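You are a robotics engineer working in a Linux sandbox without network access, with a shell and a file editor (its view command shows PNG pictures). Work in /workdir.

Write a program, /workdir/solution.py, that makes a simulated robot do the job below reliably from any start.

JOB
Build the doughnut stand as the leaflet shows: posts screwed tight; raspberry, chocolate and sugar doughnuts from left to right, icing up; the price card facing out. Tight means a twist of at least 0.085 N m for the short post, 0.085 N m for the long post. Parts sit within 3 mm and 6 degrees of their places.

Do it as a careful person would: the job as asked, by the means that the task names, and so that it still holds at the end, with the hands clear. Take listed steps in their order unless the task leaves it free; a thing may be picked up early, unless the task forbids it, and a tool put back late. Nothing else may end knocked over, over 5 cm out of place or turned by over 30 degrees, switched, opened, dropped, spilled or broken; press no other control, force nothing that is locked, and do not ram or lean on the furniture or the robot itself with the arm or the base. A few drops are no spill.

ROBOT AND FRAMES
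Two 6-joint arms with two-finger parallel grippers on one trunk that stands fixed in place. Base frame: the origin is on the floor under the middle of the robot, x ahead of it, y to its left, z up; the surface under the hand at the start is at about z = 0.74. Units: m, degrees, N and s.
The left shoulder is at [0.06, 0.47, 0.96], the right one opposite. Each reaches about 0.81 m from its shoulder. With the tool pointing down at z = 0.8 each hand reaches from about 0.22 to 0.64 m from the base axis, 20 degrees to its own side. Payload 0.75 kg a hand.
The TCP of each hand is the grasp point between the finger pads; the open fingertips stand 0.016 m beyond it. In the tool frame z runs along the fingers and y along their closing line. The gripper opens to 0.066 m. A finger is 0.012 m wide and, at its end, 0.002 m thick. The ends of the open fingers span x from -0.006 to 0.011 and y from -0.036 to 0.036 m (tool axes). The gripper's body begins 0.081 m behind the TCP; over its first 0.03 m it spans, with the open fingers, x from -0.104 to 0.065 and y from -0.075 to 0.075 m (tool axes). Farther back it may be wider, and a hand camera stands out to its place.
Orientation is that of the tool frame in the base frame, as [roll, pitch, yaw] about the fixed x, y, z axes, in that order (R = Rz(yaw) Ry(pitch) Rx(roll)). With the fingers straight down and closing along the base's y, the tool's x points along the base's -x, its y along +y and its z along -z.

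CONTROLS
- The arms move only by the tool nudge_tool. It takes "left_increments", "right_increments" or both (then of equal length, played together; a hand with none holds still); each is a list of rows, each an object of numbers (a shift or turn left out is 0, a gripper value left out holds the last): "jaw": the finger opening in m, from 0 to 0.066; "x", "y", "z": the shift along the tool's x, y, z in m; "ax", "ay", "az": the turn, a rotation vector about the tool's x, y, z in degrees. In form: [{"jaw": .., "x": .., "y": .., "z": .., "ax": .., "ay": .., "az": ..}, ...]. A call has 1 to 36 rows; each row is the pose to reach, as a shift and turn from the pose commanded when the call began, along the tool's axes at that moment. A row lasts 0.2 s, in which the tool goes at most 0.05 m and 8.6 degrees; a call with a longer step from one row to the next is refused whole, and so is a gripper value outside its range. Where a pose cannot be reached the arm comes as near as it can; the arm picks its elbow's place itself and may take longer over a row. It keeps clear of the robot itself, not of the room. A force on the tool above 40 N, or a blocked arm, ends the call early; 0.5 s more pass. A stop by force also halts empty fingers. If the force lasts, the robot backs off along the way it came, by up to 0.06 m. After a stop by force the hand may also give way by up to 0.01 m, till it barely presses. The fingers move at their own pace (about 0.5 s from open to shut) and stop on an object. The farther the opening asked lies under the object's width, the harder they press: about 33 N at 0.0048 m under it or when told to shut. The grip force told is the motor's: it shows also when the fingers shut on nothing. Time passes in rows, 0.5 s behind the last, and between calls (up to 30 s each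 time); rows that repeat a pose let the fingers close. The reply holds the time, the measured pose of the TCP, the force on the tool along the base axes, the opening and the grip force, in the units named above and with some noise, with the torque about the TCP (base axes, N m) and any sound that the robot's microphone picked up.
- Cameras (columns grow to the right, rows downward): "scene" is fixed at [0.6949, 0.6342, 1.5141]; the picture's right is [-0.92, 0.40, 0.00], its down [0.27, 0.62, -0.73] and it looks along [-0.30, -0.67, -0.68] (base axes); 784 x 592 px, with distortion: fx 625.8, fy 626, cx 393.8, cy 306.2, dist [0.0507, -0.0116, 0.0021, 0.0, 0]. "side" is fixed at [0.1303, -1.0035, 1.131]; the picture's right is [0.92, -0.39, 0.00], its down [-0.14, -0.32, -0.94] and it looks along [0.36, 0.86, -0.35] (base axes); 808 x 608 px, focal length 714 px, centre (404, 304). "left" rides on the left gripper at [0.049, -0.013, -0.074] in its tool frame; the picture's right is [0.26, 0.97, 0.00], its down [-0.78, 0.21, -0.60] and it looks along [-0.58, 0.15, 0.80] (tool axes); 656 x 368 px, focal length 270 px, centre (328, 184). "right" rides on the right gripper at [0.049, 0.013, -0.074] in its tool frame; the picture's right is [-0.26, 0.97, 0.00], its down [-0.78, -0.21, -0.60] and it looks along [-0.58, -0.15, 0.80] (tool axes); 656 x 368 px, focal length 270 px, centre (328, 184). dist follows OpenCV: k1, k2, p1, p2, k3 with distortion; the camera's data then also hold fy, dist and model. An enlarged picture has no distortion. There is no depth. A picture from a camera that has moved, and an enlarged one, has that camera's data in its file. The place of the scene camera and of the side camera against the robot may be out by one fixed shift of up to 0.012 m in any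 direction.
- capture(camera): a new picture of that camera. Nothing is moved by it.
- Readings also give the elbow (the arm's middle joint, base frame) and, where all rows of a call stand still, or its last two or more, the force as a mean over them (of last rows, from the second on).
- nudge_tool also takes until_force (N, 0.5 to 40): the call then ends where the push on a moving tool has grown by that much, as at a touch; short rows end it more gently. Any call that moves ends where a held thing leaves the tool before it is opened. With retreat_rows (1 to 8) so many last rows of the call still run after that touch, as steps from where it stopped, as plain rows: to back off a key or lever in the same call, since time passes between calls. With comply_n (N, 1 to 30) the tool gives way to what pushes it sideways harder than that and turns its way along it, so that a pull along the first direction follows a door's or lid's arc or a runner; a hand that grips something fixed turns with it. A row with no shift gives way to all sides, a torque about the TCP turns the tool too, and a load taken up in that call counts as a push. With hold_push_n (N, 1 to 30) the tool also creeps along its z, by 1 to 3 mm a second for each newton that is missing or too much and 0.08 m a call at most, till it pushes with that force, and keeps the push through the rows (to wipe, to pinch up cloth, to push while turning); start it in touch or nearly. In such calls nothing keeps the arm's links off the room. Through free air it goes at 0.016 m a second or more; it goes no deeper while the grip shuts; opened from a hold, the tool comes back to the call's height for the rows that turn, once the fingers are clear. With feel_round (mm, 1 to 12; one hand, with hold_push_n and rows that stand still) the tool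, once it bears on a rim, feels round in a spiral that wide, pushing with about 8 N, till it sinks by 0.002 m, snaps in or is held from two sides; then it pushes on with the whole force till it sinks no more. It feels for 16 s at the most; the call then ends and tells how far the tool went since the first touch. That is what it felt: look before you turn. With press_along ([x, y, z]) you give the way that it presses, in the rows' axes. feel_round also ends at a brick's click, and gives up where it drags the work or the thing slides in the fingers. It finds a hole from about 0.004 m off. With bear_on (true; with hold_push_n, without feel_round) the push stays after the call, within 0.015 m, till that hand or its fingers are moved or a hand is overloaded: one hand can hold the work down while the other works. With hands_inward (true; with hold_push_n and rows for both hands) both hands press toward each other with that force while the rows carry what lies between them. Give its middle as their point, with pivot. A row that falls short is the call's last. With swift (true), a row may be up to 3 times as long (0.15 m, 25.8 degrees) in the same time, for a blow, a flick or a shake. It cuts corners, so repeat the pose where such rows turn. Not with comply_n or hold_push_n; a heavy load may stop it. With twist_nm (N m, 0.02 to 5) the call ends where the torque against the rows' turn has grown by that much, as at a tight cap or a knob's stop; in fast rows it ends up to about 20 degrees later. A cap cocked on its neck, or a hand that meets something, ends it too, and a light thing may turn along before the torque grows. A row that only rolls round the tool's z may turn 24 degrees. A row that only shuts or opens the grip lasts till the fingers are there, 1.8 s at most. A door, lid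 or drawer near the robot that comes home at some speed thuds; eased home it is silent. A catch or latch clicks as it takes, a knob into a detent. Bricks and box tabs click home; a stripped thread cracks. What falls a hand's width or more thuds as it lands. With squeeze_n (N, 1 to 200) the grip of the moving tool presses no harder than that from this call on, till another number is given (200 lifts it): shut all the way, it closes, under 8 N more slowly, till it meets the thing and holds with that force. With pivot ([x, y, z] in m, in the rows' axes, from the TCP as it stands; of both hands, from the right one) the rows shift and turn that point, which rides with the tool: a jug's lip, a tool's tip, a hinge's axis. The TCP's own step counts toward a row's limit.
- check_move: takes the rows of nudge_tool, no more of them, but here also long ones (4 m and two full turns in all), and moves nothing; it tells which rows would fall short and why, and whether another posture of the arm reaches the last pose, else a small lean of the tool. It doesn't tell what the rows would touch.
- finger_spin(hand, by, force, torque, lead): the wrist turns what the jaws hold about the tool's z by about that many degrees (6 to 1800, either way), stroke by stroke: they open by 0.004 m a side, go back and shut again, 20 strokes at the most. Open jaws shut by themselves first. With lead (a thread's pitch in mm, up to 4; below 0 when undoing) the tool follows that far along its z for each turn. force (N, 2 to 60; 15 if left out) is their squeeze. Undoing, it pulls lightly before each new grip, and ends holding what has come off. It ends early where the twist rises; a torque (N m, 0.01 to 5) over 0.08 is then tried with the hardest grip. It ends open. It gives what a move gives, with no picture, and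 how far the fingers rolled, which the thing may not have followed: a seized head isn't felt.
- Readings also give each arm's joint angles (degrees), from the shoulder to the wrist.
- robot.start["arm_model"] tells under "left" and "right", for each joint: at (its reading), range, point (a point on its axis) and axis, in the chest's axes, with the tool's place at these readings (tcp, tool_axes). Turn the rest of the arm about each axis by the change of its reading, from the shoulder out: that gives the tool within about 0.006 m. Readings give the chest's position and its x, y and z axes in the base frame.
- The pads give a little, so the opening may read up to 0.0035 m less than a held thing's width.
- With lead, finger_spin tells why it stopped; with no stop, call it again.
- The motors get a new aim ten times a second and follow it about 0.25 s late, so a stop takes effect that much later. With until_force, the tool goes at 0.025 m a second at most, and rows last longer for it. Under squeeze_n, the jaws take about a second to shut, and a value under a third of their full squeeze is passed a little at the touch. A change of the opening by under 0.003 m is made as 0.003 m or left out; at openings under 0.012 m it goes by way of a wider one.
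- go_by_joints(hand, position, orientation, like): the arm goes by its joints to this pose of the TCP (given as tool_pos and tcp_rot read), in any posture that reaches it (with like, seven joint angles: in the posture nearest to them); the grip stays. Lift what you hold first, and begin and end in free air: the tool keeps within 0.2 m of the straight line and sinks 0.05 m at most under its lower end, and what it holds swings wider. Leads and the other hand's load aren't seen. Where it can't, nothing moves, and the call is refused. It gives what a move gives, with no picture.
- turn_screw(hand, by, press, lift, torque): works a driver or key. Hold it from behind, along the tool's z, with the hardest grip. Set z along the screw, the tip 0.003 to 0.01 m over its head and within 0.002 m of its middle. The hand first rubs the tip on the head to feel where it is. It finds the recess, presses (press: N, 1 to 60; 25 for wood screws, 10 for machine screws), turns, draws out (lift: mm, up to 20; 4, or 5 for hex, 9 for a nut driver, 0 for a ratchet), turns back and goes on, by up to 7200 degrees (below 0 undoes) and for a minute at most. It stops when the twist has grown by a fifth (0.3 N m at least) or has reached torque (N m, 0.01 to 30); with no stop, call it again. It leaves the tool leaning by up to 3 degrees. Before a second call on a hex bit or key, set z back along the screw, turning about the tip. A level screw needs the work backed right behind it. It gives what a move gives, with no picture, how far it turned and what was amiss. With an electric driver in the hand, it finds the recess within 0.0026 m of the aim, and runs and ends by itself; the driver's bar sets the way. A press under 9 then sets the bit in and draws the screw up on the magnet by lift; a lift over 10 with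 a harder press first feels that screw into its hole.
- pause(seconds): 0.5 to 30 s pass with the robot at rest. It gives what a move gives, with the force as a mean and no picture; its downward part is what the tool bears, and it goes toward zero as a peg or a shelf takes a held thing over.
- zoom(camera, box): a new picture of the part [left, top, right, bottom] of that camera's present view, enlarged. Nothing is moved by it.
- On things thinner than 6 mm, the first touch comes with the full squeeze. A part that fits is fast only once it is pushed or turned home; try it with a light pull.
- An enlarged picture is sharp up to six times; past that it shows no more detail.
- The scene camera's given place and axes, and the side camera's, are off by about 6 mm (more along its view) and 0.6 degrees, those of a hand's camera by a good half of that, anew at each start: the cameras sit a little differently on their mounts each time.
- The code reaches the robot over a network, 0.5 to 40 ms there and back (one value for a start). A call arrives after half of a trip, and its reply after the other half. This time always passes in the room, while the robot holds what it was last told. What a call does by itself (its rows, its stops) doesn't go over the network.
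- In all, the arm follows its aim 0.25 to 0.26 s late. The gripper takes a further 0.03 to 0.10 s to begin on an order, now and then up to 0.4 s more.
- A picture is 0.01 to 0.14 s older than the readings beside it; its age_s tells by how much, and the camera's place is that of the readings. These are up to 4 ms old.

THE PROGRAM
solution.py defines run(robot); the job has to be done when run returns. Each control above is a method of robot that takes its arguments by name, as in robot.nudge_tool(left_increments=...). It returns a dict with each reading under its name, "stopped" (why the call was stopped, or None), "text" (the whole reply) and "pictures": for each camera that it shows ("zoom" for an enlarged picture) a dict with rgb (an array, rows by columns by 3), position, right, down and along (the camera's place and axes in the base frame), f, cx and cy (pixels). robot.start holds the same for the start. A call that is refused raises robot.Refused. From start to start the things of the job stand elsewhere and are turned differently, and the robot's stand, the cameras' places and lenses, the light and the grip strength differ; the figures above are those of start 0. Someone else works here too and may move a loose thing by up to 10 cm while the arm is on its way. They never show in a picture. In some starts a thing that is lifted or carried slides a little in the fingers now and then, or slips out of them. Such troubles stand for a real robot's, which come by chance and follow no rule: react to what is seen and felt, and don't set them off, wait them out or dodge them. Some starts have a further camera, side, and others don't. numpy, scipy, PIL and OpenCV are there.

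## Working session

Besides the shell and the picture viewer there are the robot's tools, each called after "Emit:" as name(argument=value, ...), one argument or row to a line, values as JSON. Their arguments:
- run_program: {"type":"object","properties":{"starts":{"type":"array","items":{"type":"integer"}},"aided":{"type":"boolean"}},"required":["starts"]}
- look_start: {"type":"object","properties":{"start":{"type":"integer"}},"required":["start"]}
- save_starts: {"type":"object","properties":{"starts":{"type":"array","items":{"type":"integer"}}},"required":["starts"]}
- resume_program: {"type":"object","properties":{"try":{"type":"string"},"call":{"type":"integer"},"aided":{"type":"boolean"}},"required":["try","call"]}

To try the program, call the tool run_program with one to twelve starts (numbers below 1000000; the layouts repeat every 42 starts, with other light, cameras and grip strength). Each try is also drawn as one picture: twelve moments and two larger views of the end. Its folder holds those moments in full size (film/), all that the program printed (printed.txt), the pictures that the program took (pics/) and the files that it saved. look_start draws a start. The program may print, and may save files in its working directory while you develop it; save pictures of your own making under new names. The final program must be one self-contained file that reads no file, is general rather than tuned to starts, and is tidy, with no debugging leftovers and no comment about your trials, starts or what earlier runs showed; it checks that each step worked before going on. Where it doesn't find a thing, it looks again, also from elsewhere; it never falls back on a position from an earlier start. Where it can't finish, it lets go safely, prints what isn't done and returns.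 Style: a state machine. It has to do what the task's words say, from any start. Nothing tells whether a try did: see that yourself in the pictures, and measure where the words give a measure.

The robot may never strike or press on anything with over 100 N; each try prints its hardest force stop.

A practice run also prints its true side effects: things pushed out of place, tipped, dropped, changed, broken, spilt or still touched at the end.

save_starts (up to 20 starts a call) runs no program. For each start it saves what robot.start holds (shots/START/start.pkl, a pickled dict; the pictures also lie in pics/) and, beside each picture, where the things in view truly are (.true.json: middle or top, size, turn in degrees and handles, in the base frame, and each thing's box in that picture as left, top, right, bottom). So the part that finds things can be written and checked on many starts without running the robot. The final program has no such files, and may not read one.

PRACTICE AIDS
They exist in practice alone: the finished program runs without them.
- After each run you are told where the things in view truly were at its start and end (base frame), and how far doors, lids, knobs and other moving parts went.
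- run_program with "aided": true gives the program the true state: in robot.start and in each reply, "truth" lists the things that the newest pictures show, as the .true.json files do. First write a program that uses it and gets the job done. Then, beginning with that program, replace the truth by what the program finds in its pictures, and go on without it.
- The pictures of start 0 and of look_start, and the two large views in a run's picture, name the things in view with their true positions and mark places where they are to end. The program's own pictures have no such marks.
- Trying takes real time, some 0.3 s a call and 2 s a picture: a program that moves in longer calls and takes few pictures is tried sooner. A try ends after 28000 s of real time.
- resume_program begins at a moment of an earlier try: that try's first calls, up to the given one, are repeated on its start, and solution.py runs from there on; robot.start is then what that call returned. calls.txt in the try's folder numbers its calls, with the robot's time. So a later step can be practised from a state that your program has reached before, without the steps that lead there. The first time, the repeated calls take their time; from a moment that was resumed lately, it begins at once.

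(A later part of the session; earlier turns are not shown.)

Emit:
run_program(
  starts=[61,62,65,66,67,68,69,71],
  aided=true,
)

```text
start 61: the program ran to its end; ended at 1628 s after 1029 calls; force stops 0; side effects: none; picture: runs/057_start61/film.png
truly, at the start (base frame, m): marble stand base middle [0.503, -0.072, 0.762], turned 40.0 degrees; price card middle [0.305, 0.234, 0.775], turned -96.0 degrees; slate disc middle [0.309, 0.093, 0.744], turned 10.0 degrees; mini raspberry doughnut middle [0.397, -0.372, 0.756], turned 96.0 degrees; mini raspberry doughnut middle [0.614, -0.332, 0.755], turned -109.0 degrees; mini raspberry doughnut middle [0.281, -0.503, 0.755], turned 174.0 degrees; slate disc middle [0.274, 0.003, 0.744], turned 57.0 degrees; mini chocolate doughnut middle [0.312, -0.381, 0.756], turned -63.0 degrees; mini chocolate doughnut middle [0.472, -0.279, 0.756], turned 4.0 degrees; mini chocolate doughnut middle [0.49, -0.448, 0.756], turned 71.0 degrees; mini chocolate doughnut middle [0.388, -0.288, 0.756], turned 138.0 degrees; slate disc middle [0.446, 0.241, 0.744], turned 62.0 degrees; mini sugar doughnut middle [0.406, -0.457, 0.756], turned -155.0 degrees; mini sugar doughnut middle [0.607, -0.44, 0.756], turned -23.0 degrees; mini sugar doughnut middle [0.485, -0.351, 0.756], turned 179.0 degrees; short post middle [0.618, 0.22, 0.79], turned -98.0 degrees
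truly, at the end (base frame, m): marble stand base middle [0.425, 0.105, 0.762], turned 85.0 degrees; price card middle [0.472, 0.1, 0.791], turned 85.0 degrees; slate disc middle [0.403, 0.108, 0.772], turned 14.0 degrees; mini raspberry doughnut middle [0.396, 0.022, 0.787], turned 110.0 degrees; mini raspberry doughnut middle [0.395, 0.021, 0.829], turned -65.0 degrees; mini raspberry doughnut middle [0.395, 0.022, 0.808], turned 9.0 degrees; slate disc middle [0.395, 0.022, 0.772], turned 131.0 degrees; mini chocolate doughnut middle [0.403, 0.108, 0.808], turned 1.0 degrees; mini chocolate doughnut middle [0.402, 0.107, 0.85], turned 28.0 degrees; mini chocolate doughnut middle [0.403, 0.106, 0.829], turned 157.0 degrees; mini chocolate doughnut middle [0.403, 0.107, 0.787], turned -158.0 degrees; slate disc middle [0.411, 0.191, 0.772], turned 46.0 degrees; mini sugar doughnut middle [0.411, 0.192, 0.808], turned -81.0 degrees; mini sugar doughnut middle [0.41, 0.192, 0.829], turned 89.0 degrees; mini sugar doughnut middle [0.41, 0.191, 0.787], turned -126.0 degrees; short post middle [0.395, 0.022, 0.819], turned -79.0 degrees
1628s The doughnut stand is built.
calls 1029 t 1627.6 views 182 cpu 89 MB 524

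start 62: the program ran to its end; ended at 1665 s after 1067 calls; force stops 0; side effects: none; picture: runs/057_start62/film.png
truly, at the start (base frame, m): marble stand base middle [0.5, 0.03, 0.762], turned -90.0 degrees; price card middle [0.484, 0.25, 0.775], turned -79.0 degrees; slate disc middle [0.52, 0.35, 0.744], turned -122.0 degrees; mini raspberry doughnut middle [0.433, -0.267, 0.756], turned 88.0 degrees; mini raspberry doughnut middle [0.603, -0.273, 0.756], turned 155.0 degrees; mini raspberry doughnut middle [0.351, -0.491, 0.75], turned -157.0 degrees; slate disc middle [0.359, -0.016, 0.744], turned -162.0 degrees; mini chocolate doughnut middle [0.348, -0.264, 0.756], turned -71.0 degrees; mini chocolate doughnut middle [0.521, -0.185, 0.756], turned -4.0 degrees; mini chocolate doughnut middle [0.515, -0.355, 0.756], turned 63.0 degrees; mini chocolate doughnut middle [0.436, -0.182, 0.756], turned 130.0 degrees; slate disc middle [0.62, -0.033, 0.744], turned -16.0 degrees; mini sugar doughnut middle [0.43, -0.352, 0.756], turned -163.0 degrees; mini sugar doughnut middle [0.713, -0.351, 0.75], turned -2.0 degrees; mini sugar doughnut middle [0.518, -0.27, 0.756], turned -29.0 degrees; short post middle [0.645, 0.325, 0.79], turned -86.0 degrees
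truly, at the end (base frame, m): marble stand base middle [0.376, 0.042, 0.762], turned -84.0 degrees; price card middle [0.329, 0.036, 0.791], turned -84.0 degrees; slate disc middle [0.389, 0.128, 0.772], turned -156.0 degrees; mini raspberry doughnut middle [0.389, 0.128, 0.808], turned -135.0 degrees; mini raspberry doughnut middle [0.389, 0.13, 0.787], turned -178.0 degrees; mini raspberry doughnut middle [0.39, 0.129, 0.829], turned 138.0 degrees; slate disc middle [0.397, 0.044, 0.772], turned -126.0 degrees; mini chocolate doughnut middle [0.397, 0.045, 0.85], turned 174.0 degrees; mini chocolate doughnut middle [0.398, 0.045, 0.787], turned 15.0 degrees; mini chocolate doughnut middle [0.397, 0.044, 0.829], turned 96.0 degrees; mini chocolate doughnut middle [0.396, 0.045, 0.808], turned 147.0 degrees; slate disc middle [0.406, -0.04, 0.772], turned 13.0 degrees; mini sugar doughnut middle [0.406, -0.042, 0.787], turned -112.0 degrees; mini sugar doughnut middle [0.407, -0.04, 0.829], turned 48.0 degrees; mini sugar doughnut middle [0.406, -0.039, 0.808], turned 17.0 degrees; short post middle [0.388, 0.129, 0.819], turned -137.0 degrees
304s Setback in DISCS: the disc is not where it was
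1350s Setback in DOUGHNUTS: the right arm was stopped: stopped in row 17 (right hand): the held thing left the tool;
1665s The doughnut stand is built.
calls 1067 t 1664.8 views 214 cpu 92 MB 496

start 65: the program ran to its end; ended at 1614 s after 1074 calls; force stops 0; side effects: none; picture: runs/057_start65/film.png
truly, at the start (base frame, m): marble stand base middle [0.525, 0.038, 0.762], turned 177.0 degrees; price card middle [0.361, 0.221, 0.775], turned -80.0 degrees; slate disc middle [0.374, 0.386, 0.744], turned 157.0 degrees; mini raspberry doughnut middle [0.449, -0.355, 0.756], turned 85.0 degrees; mini raspberry doughnut middle [0.746, -0.316, 0.75], turned -33.0 degrees; mini raspberry doughnut middle [0.322, -0.51, 0.75], turned -129.0 degrees; slate disc middle [0.456, 0.237, 0.744], turned 3.0 degrees; mini chocolate doughnut middle [0.364, -0.347, 0.756], turned -74.0 degrees; mini chocolate doughnut middle [0.541, -0.278, 0.756], turned -7.0 degrees; mini chocolate doughnut middle [0.526, -0.448, 0.756], turned 60.0 degrees; mini chocolate doughnut middle [0.457, -0.271, 0.756], turned 127.0 degrees; slate disc middle [0.454, -0.115, 0.744], turned -69.0 degrees; mini sugar doughnut middle [0.441, -0.44, 0.756], turned -166.0 degrees; mini sugar doughnut middle [0.743, -0.451, 0.75], turned -40.0 degrees; mini sugar doughnut middle [0.577, -0.364, 0.756], turned -43.0 degrees; short post middle [0.599, 0.26, 0.79], turned -122.0 degrees
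truly, at the end (base frame, m): marble stand base middle [0.355, 0.035, 0.762], turned 87.0 degrees; price card middle [0.403, 0.032, 0.791], turned 87.0 degrees; slate disc middle [0.337, 0.122, 0.772], turned 124.0 degrees; mini raspberry doughnut middle [0.326, -0.05, 0.787], turned 112.0 degrees; mini raspberry doughnut middle [0.328, -0.049, 0.829], turned 135.0 degrees; mini raspberry doughnut middle [0.328, -0.049, 0.808], turned -6.0 degrees; slate disc middle [0.328, -0.049, 0.772], turned 40.0 degrees; mini chocolate doughnut middle [0.332, 0.037, 0.85], turned -72.0 degrees; mini chocolate doughnut middle [0.332, 0.038, 0.787], turned 26.0 degrees; mini chocolate doughnut middle [0.333, 0.038, 0.808], turned 116.0 degrees; mini chocolate doughnut middle [0.332, 0.037, 0.829], turned 134.0 degrees; slate disc middle [0.332, 0.036, 0.772], turned 83.0 degrees; mini sugar doughnut middle [0.339, 0.121, 0.829], turned -4.0 degrees; mini sugar doughnut middle [0.337, 0.121, 0.808], turned -1.0 degrees; mini sugar doughnut middle [0.338, 0.122, 0.787], turned -7.0 degrees; short post middle [0.328, -0.049, 0.819], turned -110.0 degrees
1614s The doughnut stand is built.
calls 1074 t 1613.7 views 175 cpu 93 MB 496

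start 66: the program ran to its end; ended at 1544 s after 1042 calls; force stops 0; side effects: none; picture: runs/057_start66/film.png
truly, at the start (base frame, m): marble stand base middle [0.383, 0.05, 0.762], turned 116.0 degrees; price card middle [0.326, 0.277, 0.775], turned -103.0 degrees; slate disc middle [0.465, 0.483, 0.744], turned -141.0 degrees; mini raspberry doughnut middle [0.404, -0.283, 0.756], turned 90.0 degrees; mini raspberry doughnut middle [0.612, -0.27, 0.756], turned -4.0 degrees; mini raspberry doughnut middle [0.313, -0.423, 0.754], turned 44.0 degrees; slate disc middle [0.57, 0.126, 0.744], turned -152.0 degrees; mini chocolate doughnut middle [0.319, -0.283, 0.756], turned -69.0 degrees; mini chocolate doughnut middle [0.506, -0.198, 0.756], turned -161.0 degrees; mini chocolate doughnut middle [0.489, -0.368, 0.756], turned 65.0 degrees; mini chocolate doughnut middle [0.404, -0.198, 0.756], turned 132.0 degrees; slate disc middle [0.709, 0.328, 0.744], turned 0.0 degrees; mini sugar doughnut middle [0.406, -0.402, 0.756], turned 81.0 degrees; mini sugar doughnut middle [0.606, -0.388, 0.756], turned 79.0 degrees; mini sugar doughnut middle [0.489, -0.283, 0.756], turned -27.0 degrees; short post middle [0.463, 0.328, 0.79], turned -63.0 degrees
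truly, at the end (base frame, m): marble stand base middle [0.383, 0.05, 0.762], turned 116.0 degrees; price card middle [0.427, 0.071, 0.791], turned 117.0 degrees; slate disc middle [0.402, -0.036, 0.772], turned 171.0 degrees; mini raspberry doughnut middle [0.401, -0.037, 0.787], turned 105.0 degrees; mini raspberry doughnut middle [0.4, -0.037, 0.808], turned 31.0 degrees; mini raspberry doughnut middle [0.402, -0.036, 0.829], turned 82.0 degrees; slate disc middle [0.363, 0.04, 0.772], turned -117.0 degrees; mini chocolate doughnut middle [0.363, 0.04, 0.85], turned -3.0 degrees; mini chocolate doughnut middle [0.364, 0.04, 0.808], turned -114.0 degrees; mini chocolate doughnut middle [0.363, 0.041, 0.829], turned 121.0 degrees; mini chocolate doughnut middle [0.365, 0.043, 0.787], turned 169.0 degrees; slate disc middle [0.327, 0.116, 0.772], turned -51.0 degrees; mini sugar doughnut middle [0.325, 0.117, 0.808], turned 167.0 degrees; mini sugar doughnut middle [0.326, 0.117, 0.829], turned 163.0 degrees; mini sugar doughnut middle [0.327, 0.117, 0.787], turned 62.0 degrees; short post middle [0.401, -0.036, 0.819], turned -113.0 degrees
1544s The doughnut stand is built.
calls 1042 t 1543.7 views 158 cpu 65 MB 497

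start 67: the program ran to its end; ended at 1446 s after 976 calls; force stops 0; side effects: none; picture: runs/057_start67/film.png
truly, at the start (base frame, m): marble stand base middle [0.409, 0.038, 0.762], turned 143.0 degrees; price card middle [0.322, 0.369, 0.775], turned -103.0 degrees; slate disc middle [0.424, 0.354, 0.744], turned 107.0 degrees; mini raspberry doughnut middle [0.388, -0.277, 0.756], turned 89.0 degrees; mini raspberry doughnut middle [0.558, -0.281, 0.756], turned 156.0 degrees; mini raspberry doughnut middle [0.293, -0.382, 0.756], turned 169.0 degrees; slate disc middle [0.647, 0.064, 0.744], turned -173.0 degrees; mini chocolate doughnut middle [0.303, -0.275, 0.756], turned -70.0 degrees; mini chocolate doughnut middle [0.475, -0.194, 0.756], turned -3.0 degrees; mini chocolate doughnut middle [0.471, -0.364, 0.756], turned 64.0 degrees; mini chocolate doughnut middle [0.39, -0.192, 0.756], turned 131.0 degrees; slate disc middle [0.299, 0.235, 0.744], turned -133.0 degrees; mini sugar doughnut middle [0.386, -0.362, 0.756], turned -162.0 degrees; mini sugar doughnut middle [0.658, -0.353, 0.75], turned -174.0 degrees; mini sugar doughnut middle [0.473, -0.279, 0.756], turned -28.0 degrees; short post middle [0.611, 0.321, 0.79], turned -122.0 degrees
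truly, at the end (base frame, m): marble stand base middle [0.374, 0.036, 0.762], turned 129.0 degrees; price card middle [0.411, 0.067, 0.791], turned 129.0 degrees; slate disc middle [0.357, 0.023, 0.772], turned 146.0 degrees; mini raspberry doughnut middle [0.411, -0.045, 0.829], turned 106.0 degrees; mini raspberry doughnut middle [0.413, -0.043, 0.808], turned -143.0 degrees; mini raspberry doughnut middle [0.412, -0.042, 0.787], turned -145.0 degrees; slate disc middle [0.303, 0.089, 0.772], turned -88.0 degrees; mini chocolate doughnut middle [0.358, 0.021, 0.85], turned -50.0 degrees; mini chocolate doughnut middle [0.357, 0.021, 0.808], turned 46.0 degrees; mini chocolate doughnut middle [0.358, 0.022, 0.829], turned 113.0 degrees; mini chocolate doughnut middle [0.358, 0.021, 0.787], turned 178.0 degrees; slate disc middle [0.412, -0.043, 0.772], turned -135.0 degrees; mini sugar doughnut middle [0.304, 0.088, 0.829], turned -74.0 degrees; mini sugar doughnut middle [0.302, 0.087, 0.787], turned -172.0 degrees; mini sugar doughnut middle [0.304, 0.089, 0.808], turned 49.0 degrees; short post middle [0.303, 0.088, 0.819], turned -175.0 degrees
1446s The doughnut stand is built.
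calls 976 t 1446.2 views 155 cpu 67 MB 497

start 68: the program ran to its end; ended at 1547 s after 1020 calls; force stops 0; side effects: none; picture: runs/057_start68/film.png
truly, at the start (base frame, m): marble stand base middle [0.449, 0.095, 0.762], turned -5.0 degrees; price card middle [0.446, 0.5, 0.775], turned -55.0 degrees; slate disc middle [0.609, 0.625, 0.744], turned -82.0 degrees; mini raspberry doughnut middle [0.45, -0.14, 0.756], turned 94.0 degrees; mini raspberry doughnut middle [0.634, -0.143, 0.756], turned -47.0 degrees; mini raspberry doughnut middle [0.371, -0.23, 0.756], turned -132.0 degrees; slate disc middle [0.49, 0.601, 0.744], turned -96.0 degrees; mini chocolate doughnut middle [0.366, -0.145, 0.756], turned -65.0 degrees; mini chocolate doughnut middle [0.53, -0.05, 0.756], turned 2.0 degrees; mini chocolate doughnut middle [0.541, -0.22, 0.756], turned 69.0 degrees; mini chocolate doughnut middle [0.445, -0.055, 0.756], turned 136.0 degrees; slate disc middle [0.448, 0.248, 0.744], turned -146.0 degrees; mini sugar doughnut middle [0.456, -0.225, 0.756], turned -157.0 degrees; mini sugar doughnut middle [0.65, -0.233, 0.756], turned 49.0 degrees; mini sugar doughnut middle [0.535, -0.135, 0.756], turned -23.0 degrees; short post middle [0.623, 0.337, 0.79], turned -77.0 degrees
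truly, at the end (base frame, m): marble stand base middle [0.431, 0.127, 0.762], turned -1.0 degrees; price card middle [0.43, 0.08, 0.791], turned -1.0 degrees; slate disc middle [0.517, 0.148, 0.772], turned 127.0 degrees; mini raspberry doughnut middle [0.346, 0.15, 0.787], turned 122.0 degrees; mini raspberry doughnut middle [0.346, 0.151, 0.829], turned 31.0 degrees; mini raspberry doughnut middle [0.346, 0.152, 0.808], turned -94.0 degrees; slate disc middle [0.346, 0.151, 0.772], turned -167.0 degrees; mini chocolate doughnut middle [0.43, 0.15, 0.808], turned -37.0 degrees; mini chocolate doughnut middle [0.432, 0.149, 0.85], turned -8.0 degrees; mini chocolate doughnut middle [0.431, 0.151, 0.829], turned 99.0 degrees; mini chocolate doughnut middle [0.431, 0.149, 0.787], turned 73.0 degrees; slate disc middle [0.431, 0.15, 0.772], turned 174.0 degrees; mini sugar doughnut middle [0.515, 0.148, 0.787], turned 143.0 degrees; mini sugar doughnut middle [0.516, 0.149, 0.829], turned 18.0 degrees; mini sugar doughnut middle [0.517, 0.148, 0.808], turned -86.0 degrees; short post middle [0.346, 0.151, 0.819], turned -137.0 degrees
1547s The doughnut stand is built.
calls 1020 t 1547.1 views 178 cpu 81 MB 497

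start 69: the program ran to its end; ended at 1954 s after 1247 calls; force stops 0; side effects: none; picture: runs/057_start69/film.png
truly, at the start (base frame, m): marble stand base middle [0.438, -0.009, 0.762], turned 83.0 degrees; price card middle [0.485, 0.347, 0.775], turned -89.0 degrees; slate disc middle [0.515, 0.236, 0.744], turned 157.0 degrees; mini raspberry doughnut middle [0.494, -0.317, 0.756], turned 91.0 degrees; mini raspberry doughnut middle [0.664, -0.313, 0.756], turned 158.0 degrees; mini raspberry doughnut middle [0.398, -0.412, 0.756], turned 146.0 degrees; slate disc middle [0.742, 0.254, 0.744], turned 103.0 degrees; mini chocolate doughnut middle [0.396, -0.29, 0.756], turned 131.0 degrees; mini chocolate doughnut middle [0.577, -0.23, 0.756], turned -1.0 degrees; mini chocolate doughnut middle [0.581, -0.4, 0.756], turned 66.0 degrees; mini chocolate doughnut middle [0.492, -0.232, 0.756], turned 133.0 degrees; slate disc middle [0.592, 0.06, 0.744], turned -6.0 degrees; mini sugar doughnut middle [0.496, -0.402, 0.756], turned -160.0 degrees; mini sugar doughnut middle [0.571, -0.503, 0.75], turned -55.0 degrees; mini sugar doughnut middle [0.579, -0.315, 0.756], turned -26.0 degrees; short post middle [0.64, 0.306, 0.79], turned -90.0 degrees
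truly, at the end (base frame, m): marble stand base middle [0.437, 0.121, 0.762], turned 71.0 degrees; price card middle [0.482, 0.104, 0.791], turned 71.0 degrees; slate disc middle [0.387, 0.048, 0.772], turned -178.0 degrees; mini raspberry doughnut middle [0.387, 0.046, 0.808], turned 111.0 degrees; mini raspberry doughnut middle [0.389, 0.048, 0.787], turned -153.0 degrees; mini raspberry doughnut middle [0.388, 0.047, 0.829], turned -171.0 degrees; slate disc middle [0.444, 0.208, 0.772], turned -66.0 degrees; mini chocolate doughnut middle [0.414, 0.13, 0.808], turned 137.0 degrees; mini chocolate doughnut middle [0.416, 0.128, 0.85], turned 25.0 degrees; mini chocolate doughnut middle [0.415, 0.128, 0.829], turned 153.0 degrees; mini chocolate doughnut middle [0.415, 0.127, 0.787], turned 146.0 degrees; slate disc middle [0.416, 0.128, 0.772], turned -20.0 degrees; mini sugar doughnut middle [0.444, 0.207, 0.808], turned -121.0 degrees; mini sugar doughnut middle [0.445, 0.208, 0.829], turned 18.0 degrees; mini sugar doughnut middle [0.445, 0.208, 0.787], turned 14.0 degrees; short post middle [0.388, 0.048, 0.819], turned -133.0 degrees
232s Setback in PLACE_BASE: the left arm was stopped: stopped in row 5 (left hand): the held thing left the tool; t
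409s Setback in DISCS: the left arm was stopped: stopped in row 22 (left hand): the held thing left the tool; the c
1316s Setback in DOUGHNUTS: the chocolate is not where it was
1954s The doughnut stand is built.
calls 1247 t 1953.7 views 263 cpu 122 MB 497

start 71: the program ran to its end; ended at 3679 s after 2970 calls; force stops 0; side effects: none; picture: runs/057_start71/film.png
truly, at the start (base frame, m): marble stand base middle [0.492, 0.099, 0.762], turned -84.0 degrees; price card middle [0.363, 0.382, 0.775], turned -82.0 degrees; slate disc middle [0.654, 0.242, 0.744], turned 149.0 degrees; mini raspberry doughnut middle [0.47, -0.266, 0.756], turned 105.0 degrees; mini raspberry doughnut middle [0.634, -0.222, 0.756], turned 172.0 degrees; mini raspberry doughnut middle [0.413, -0.419, 0.755], turned -21.0 degrees; slate disc middle [0.342, 0.252, 0.744], turned 98.0 degrees; mini chocolate doughnut middle [0.389, -0.332, 0.756], turned -2.0 degrees; mini chocolate doughnut middle [0.543, -0.159, 0.756], turned 13.0 degrees; mini chocolate doughnut middle [0.574, -0.326, 0.756], turned 80.0 degrees; mini chocolate doughnut middle [0.448, -0.184, 0.756], turned 147.0 degrees; slate disc middle [0.409, 0.474, 0.744], turned 97.0 degrees; mini sugar doughnut middle [0.492, -0.348, 0.756], turned -146.0 degrees; mini sugar doughnut middle [0.693, -0.316, 0.756], turned 85.0 degrees; mini sugar doughnut middle [0.552, -0.244, 0.756], turned -12.0 degrees; short post middle [0.539, 0.429, 0.79], turned -119.0 degrees
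truly, at the end (base frame, m): marble stand base middle [0.452, 0.173, 0.762], turned -94.0 degrees; price card middle [0.361, 0.386, 0.78], turned -81.0 degrees; slate disc middle [0.468, 0.087, 0.772], turned -155.0 degrees; mini raspberry doughnut middle [0.479, 0.255, 0.787], turned 121.0 degrees; mini raspberry doughnut middle [0.48, 0.256, 0.808], turned -133.0 degrees; mini raspberry doughnut middle [0.479, 0.255, 0.829], turned 41.0 degrees; slate disc middle [0.473, 0.172, 0.772], turned 85.0 degrees; mini chocolate doughnut middle [0.474, 0.171, 0.808], turned 55.0 degrees; mini chocolate doughnut middle [0.475, 0.17, 0.85], turned 45.0 degrees; mini chocolate doughnut middle [0.473, 0.172, 0.829], turned 147.0 degrees; mini chocolate doughnut middle [0.472, 0.171, 0.787], turned -177.0 degrees; slate disc middle [0.48, 0.256, 0.772], turned 33.0 degrees; mini sugar doughnut middle [0.469, 0.087, 0.808], turned 22.0 degrees; mini sugar doughnut middle [0.469, 0.086, 0.829], turned -100.0 degrees; mini sugar doughnut middle [0.467, 0.086, 0.787], turned 134.0 degrees; short post middle [0.469, 0.086, 0.819], turned -142.0 degrees
1728s Setback in CARD: the card does not go into its slot
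1909s Setback in CARD: the card does not go into its slot
2088s Setback in CARD: the card does not go into its slot
2268s Setback in CARD: the card does not go into its slot
3680s Not done: the price card is not in its slot. Not done: the last inspection.
calls 2970 t 3679.5 views 477 cpu 124 MB 497
```

```bash
cd /workdir/dev; python3 judge.py 057; grep -h "card fit\|card in slot" ../runs/057*/trace.txt; awk '$1+0>=1500 && $1+0<1930' ../runs/057_start71/trace.txt | cut -c1-160 | head -130
```

```text
057_start61 OK  sb 0 | rasp 0.8 0.2 1.1 post 819 | choc 0.5 0.5 1.5 1.1 | sugar 0.8 0.7 1.0 | card 1.2 z791 yaw 0 t0 | tw [0.085, 0.085, 0.085] t 1627.6
057_start62 OK  sb 2 | rasp 1.4 0.7 1.4 post 819 | choc 1.0 1.7 0.5 1.0 | sugar 1.9 1.2 0.6 | card 1.2 z791 yaw 0 t0 | tw [0.085, 0.085, 0.085] t 1664.8
057_start65 OK  sb 0 | rasp 2.4 0.2 0.2 post 819 | choc 2.0 2.0 1.1 1.1 | sugar 0.9 0.6 1.8 | card 0.5 z791 yaw 0 t0 | tw [0.085, 0.085, 0.085] t 1613.7
057_start66 OK  sb 0 | rasp 1.0 1.5 0.8 post 819 | choc 3.4 0.9 0.8 0.2 | sugar 0.8 1.6 0.8 | card 0.9 z791 yaw 1 t0 | tw [0.085, 0.085, 0.085] t 1543.7
057_start67 OK  sb 0 | rasp 1.7 1.9 1.6 | choc 1.9 1.6 1.2 1.9 | sugar 1.8 1.0 1.0 post 819 | card 0.8 z791 yaw 0 t0 | tw [0.085, 0.085, 0.085] t 1446.2
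057_start68 OK  sb 0 | rasp 0.8 1.2 0.2 post 819 | choc 0.5 1.3 1.5 0.9 | sugar 1.7 0.4 1.4 | card 1.0 z791 yaw 0 t0 | tw [0.085, 0.085, 0.085] t 1547.1
057_start69 OK  sb 3 | rasp 1.2 2.1 0.9 post 819 | choc 1.5 2.8 1.1 0.1 | sugar 1.1 1.3 1.1 | card 1.4 z791 yaw 0 t0 | tw [0.085, 0.085, 0.085] t 1953.7
057_start71 BAD sb 11 | rasp 1.5 0.1 1.5 | choc 1.6 0.9 0.5 2.3 | sugar 1.5 0.8 0.9 post 819 | card -- | tw [0.085, 0.085, 0.085] t 3679.5
1605s c1020 v177 card fit 1 [ 0.3  0.3 -7.4 -3.4 -4.9 -0.1] s0.67
1611s c1022 v178 card fit 2 [-0.2  1.2 -2.6  2.7  0.  -0.2] s0.84
1611s c1022 v178 card in slot True
1640s c1059 v210 card fit 1 [ 1.4  1.1 -4.2 -1.7  0.6  0.5] s1.00
1640s c1059 v210 card in slot True
1591s c1066 v171 card fit 1 [-0.6  0.4 -7.2 -0.8 -1.4 -0.9] s0.90
1591s c1066 v171 card in slot True
1521s c1034 v154 card fit 1 [-0.6  0.5 -3.2 -1.1 -2.2 -0.8] s0.93
1521s c1034 v154 card in slot True
1423s c969 v151 card fit 1 [-0.3  0.8 -2.7  1.1  0.7 -3.1] s0.86
1423s c969 v151 card in slot True
1529s c1013 v174 card fit 1 [ 0.5  1.2 -2.8 -0.8  0.8  0.5] s1.00
1529s c1013 v174 card in slot True
1933s c1239 v259 card fit 1 [-0.9  0.1 -1.6 -0.2 -1.4 -0.7] s0.93
1933s c1239 v259 card in slot True
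1500s c942 v166    fit sugar  [ 0.8  3.5 -0.1  0.   0.   0. ] s1.00
1501s c944 v167    fit sugar  [ 0.   0.2 -0.2  0.   0.  -0. ] s1.00
1508s c949 v168    held sugar [-2.6  0.2  1. ] [0. 0. 0.] s0.62
1508s c949 v168    picked True 0.0495 4.0
1508s c949 v168 thread_ring 2
1514s c951 v169    held sugar [1.5 0.2 0.1] [-0.  0. -0.] s0.37
1514s c951 v169    veins 15 [ 0.4 -0.5 -0.9 -0.1]
1523s c958 v169 == call 958 CENTRE
1525s c960 v170    veins 55 [ 0.4 -0.5  0.1 -0.1]
1525s c960 v170    stack 2 3 sugar [ 0.5 -0.1] true [ 1.  -0.9]
1525s c960 v170 == call 960 CARD
1525s c960 v170 pick left card [356. 376. 752.] tilt 0 az -80
1535s c966 v173    fit card  [ 8.   9.4  0.9  9.  -0.2 -1.5] s0.72
1535s c966 v173    picked False 0.036 0.1
1535s c966 v173 == call 966 CARD
1535s c966 v173 pick left card [366.7 369.8 752.9] tilt 0 az -81
1544s c972 v176    fit card  [-1.  -2.6 -0.3 -3.5  0.  -0. ] s0.72
1545s c974 v177    fit card  [0.2 2.5 1.2 3.8 0.3 0.1] s0.69
1552s c980 v178    picked True 0.002 24.7
1552s c980 v178 insert_card
1555s c982 v179    veins 7 [-0.5  0.5 -0.1  0. ]
1555s c982 v179    outlines s0.91 [-0.9  0.2 -0.1 -0. ]
1560s c987 v179    press -0.9 of 8.0 [ 1.1 -0.3]
1564s c991 v181    veins 23 [-0.5 -0.  -0.5  0. ]
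1570s c998 v181    press 0.6 of 5.5 [ 1.  -1.5]
1574s c1001 v182    veins 6 [-0.7  0.3  0.2 -0.1]
1574s c1001 v182    outlines s0.94 [-1.1  0.2 -0.   0. ]
1581s c1007 v182    press 0.6 of 8.0 [ 1.3 -0.5]
1584s c1011 v184    veins 17 [-0.3  0.2 -0.7  0. ]
1596s c1024 v184    press -0.8 of 5.5 [ 2.8 -1.4]
1599s c1027 v185    veins 5 [-0.4  0.9 -0.   0.1]
1599s c1027 v185    outlines s0.91 [-0.8  0.3  0.3 -0. ]
1606s c1033 v185    press 0.2 of 8.0 [ 1.7 -1.5]
1609s c1037 v187    veins 19 [-0.5  0.1 -0.4  0.1]
1618s c1047 v187    press -0.6 of 5.5 [1.3 0.1]
1622s c1050 v188    veins 5 [-0.4  0.9 -0.3  0. ]
1622s c1050 v188    outlines s0.89 [-0.8  0.2  0.1 -0.1]
1629s c1056 v188    press -0.5 of 8.0 [ 1.  -0.8]
1632s c1060 v190    veins 23 [-0.6  0.3 -0.6 -0. ]
1638s c1066 v190    press -0.2 of 5.5 [0.7 0.3]
1642s c1069 v191    veins 5 [-0.5  1.  -0.6  0.1]
1642s c1069 v191    outlines s0.89 [-0.8  0.4 -0.3  0. ]
1649s c1075 v191    press -0.2 of 8.0 [ 1.4 -1.3]
1652s c1079 v193    veins 21 [-0.2 -0.1 -0.2 -0.1]
1660s c1087 v193    press 0.1 of 5.5 [ 0.4 -0.3]
1664s c1090 v194    veins 6 [-1.   0.2  0.8 -0.2]
1664s c1090 v194    outlines s0.87 [-0.9  0.6 -0.   0. ]
1670s c1096 v194    press 0.3 of 8.0 [ 1.4 -0.6]
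1674s c1100 v196    veins 18 [-0.3  0.2 -0.5  0. ]
1684s c1112 v196    press -0.3 of 5.5 [ 1.3 -0.2]
1688s c1115 v197    veins 5 [-0.4  1.1 -0.5  0. ]
1688s c1115 v197    outlines s0.89 [-0.9  0.5  0.2 -0. ]
1695s c1121 v197    press 0.3 of 8.0 [ 1.7 -0.6]
1698s c1125 v199    veins 20 [-0.5 -0.  -0.7 -0. ]
1704s c1131 v199    press -0.7 of 5.5 [0.9 0.2]
1708s c1134 v200    veins 5 [-0.4  0.8 -0.3 -0. ]
1708s c1134 v200    outlines s0.91 [-0.7  0.4  0.1 -0. ]
1715s c1140 v200    press -0.1 of 8.0 [ 1.5 -1.2]
1719s c1144 v202    veins 17 [-0.3 -0.1 -0.4 -0.2]
1726s c1152 v202    press -0.6 of 5.5 [ 1.6 -0.6]
1728s c1153 v202 PRINT Setback in CARD: the card does not go into its slot
1728s c1153 v202    at insert_card < card < work
1734s c1155 v202 find_base
1737s c1157 v203    outlines s0.99 [ 0.3 -0.4 -0.2  0.1]
1737s c1157 v203    veins 94 [-0.1  0.3  0.1 -0.1]
1737s c1157 v203 == call 1157 CARD
1737s c1157 v203 insert_card
1742s c1159 v204    veins 5 [-0.4  1.2 -0.3  0.1]
1742s c1159 v204    outlines s0.90 [-0.8  0.6  0.3  0.1]
1748s c1165 v204    press 0.3 of 8.0 [ 0.8 -0.6]
1752s c1169 v206    veins 19 [-0.6  0.3 -0.8  0.1]
1759s c1177 v206    press -1.0 of 5.5 [0.7 0. ]
1762s c1180 v207    veins 5 [-0.7  0.9 -0.1 -0. ]
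1762s c1180 v207    outlines s0.86 [-0.9  0.7  0.1  0.1]
1768s c1185 v207    press -0.5 of 8.0 [ 0.6 -0.9]
1772s c1189 v209    veins 18 [-0.7  0.1 -0.9 -0.1]
1778s c1196 v209    press -0.5 of 5.5 [ 0.4 -0.4]
1782s c1199 v210    veins 5 [-0.5  1.  -0.6  0. ]
1782s c1199 v210    outlines s0.90 [-0.9  0.4 -0.4 -0. ]
1789s c1205 v210    press -0.2 of 8.0 [ 1.5 -0.5]
1792s c1209 v212    veins 23 [-0.5  0.1 -0.6 -0. ]
1798s c1214 v212    press -0.3 of 5.5 [ 0.5 -0.3]
1802s c1217 v213    veins 5 [-0.5  0.8 -0.1  0. ]
1802s c1217 v213    outlines s0.88 [-0.9  0.3  0.3  0. ]
1809s c1223 v213    press 0.7 of 8.0 [ 1.4 -0.3]
1812s c1227 v215    veins 19 [-0.6  0.2 -0.4 -0. ]
1820s c1235 v215    press -0.9 of 5.5 [ 0.9 -1.2]
1824s c1238 v216    veins 5 [-0.7  0.7 -0.4 -0. ]
1824s c1238 v216    outlines s0.88 [-1.1  0.3 -0.1 -0. ]
1829s c1243 v216    press -0.6 of 8.0 [ 1.8 -1. ]
1833s c1247 v218    veins 20 [-0.5  0.2 -0.4  0. ]
1841s c1256 v218    press -0.2 of 5.5 [ 1.4 -1. ]
1845s c1259 v219    veins 5 [-0.6  0.7 -0.1 -0. ]
1845s c1259 v219    outlines s0.89 [-0.9  0.4  0.3  0. ]
1851s c1265 v219    press 1.0 of 8.0 [ 1.2 -0.5]
1855s c1269 v221    veins 24 [-0.4  0.3 -0.4  0.1]
1866s c1282 v221    press -0.8 of 5.5 [ 0.6 -0.6]
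1870s c1285 v222    veins 5 [-0.7  0.6 -0.4  0. ]
1870s c1285 v222    outlines s0.89 [-0.9  0.3 -0.3  0. ]
1875s c1290 v222    press -0.8 of 8.0 [ 1.1 -0.8]
1879s c1294 v224    veins 18 [-0.6  0.3 -0.8  0.1]
1887s c1303 v224    press -0.5 of 5.5 [ 1.1 -0.8]
1891s c1306 v225    veins 5 [-0.6  1.  -0.2 -0. ]
1891s c1306 v225    outlines s0.90 [-0.8  0.5  0.1  0. ]
1897s c1312 v225    press 0.4 of 8.0 [ 1.1 -0.4]
1901s c1316 v227    veins 19 [-0.6  0.2 -0.6  0.1]
1907s c1323 v227    press -0.4 of 5.5 [ 1.  -0.8]
1909s c1324 v227 PRINT Setback in CARD: the card does not go into its slot
1909s c1324 v227    at insert_card < card < work
1915s c1326 v227 == call 1326 CARD
1915s c1326 v227 insert_card
1917s c1328 v228    veins 5 [-0.6  0.8 -0.1 -0. ]
1917s c1328 v228    outlines s0.90 [-0.8  0.4 -0.1 -0.1]
1923s c1334 v228    press -0.0 of 8.0 [ 1.4 -0.6]
1927s c1338 v230    veins 21 [-0.4  0.4 -0.9  0. ]
```

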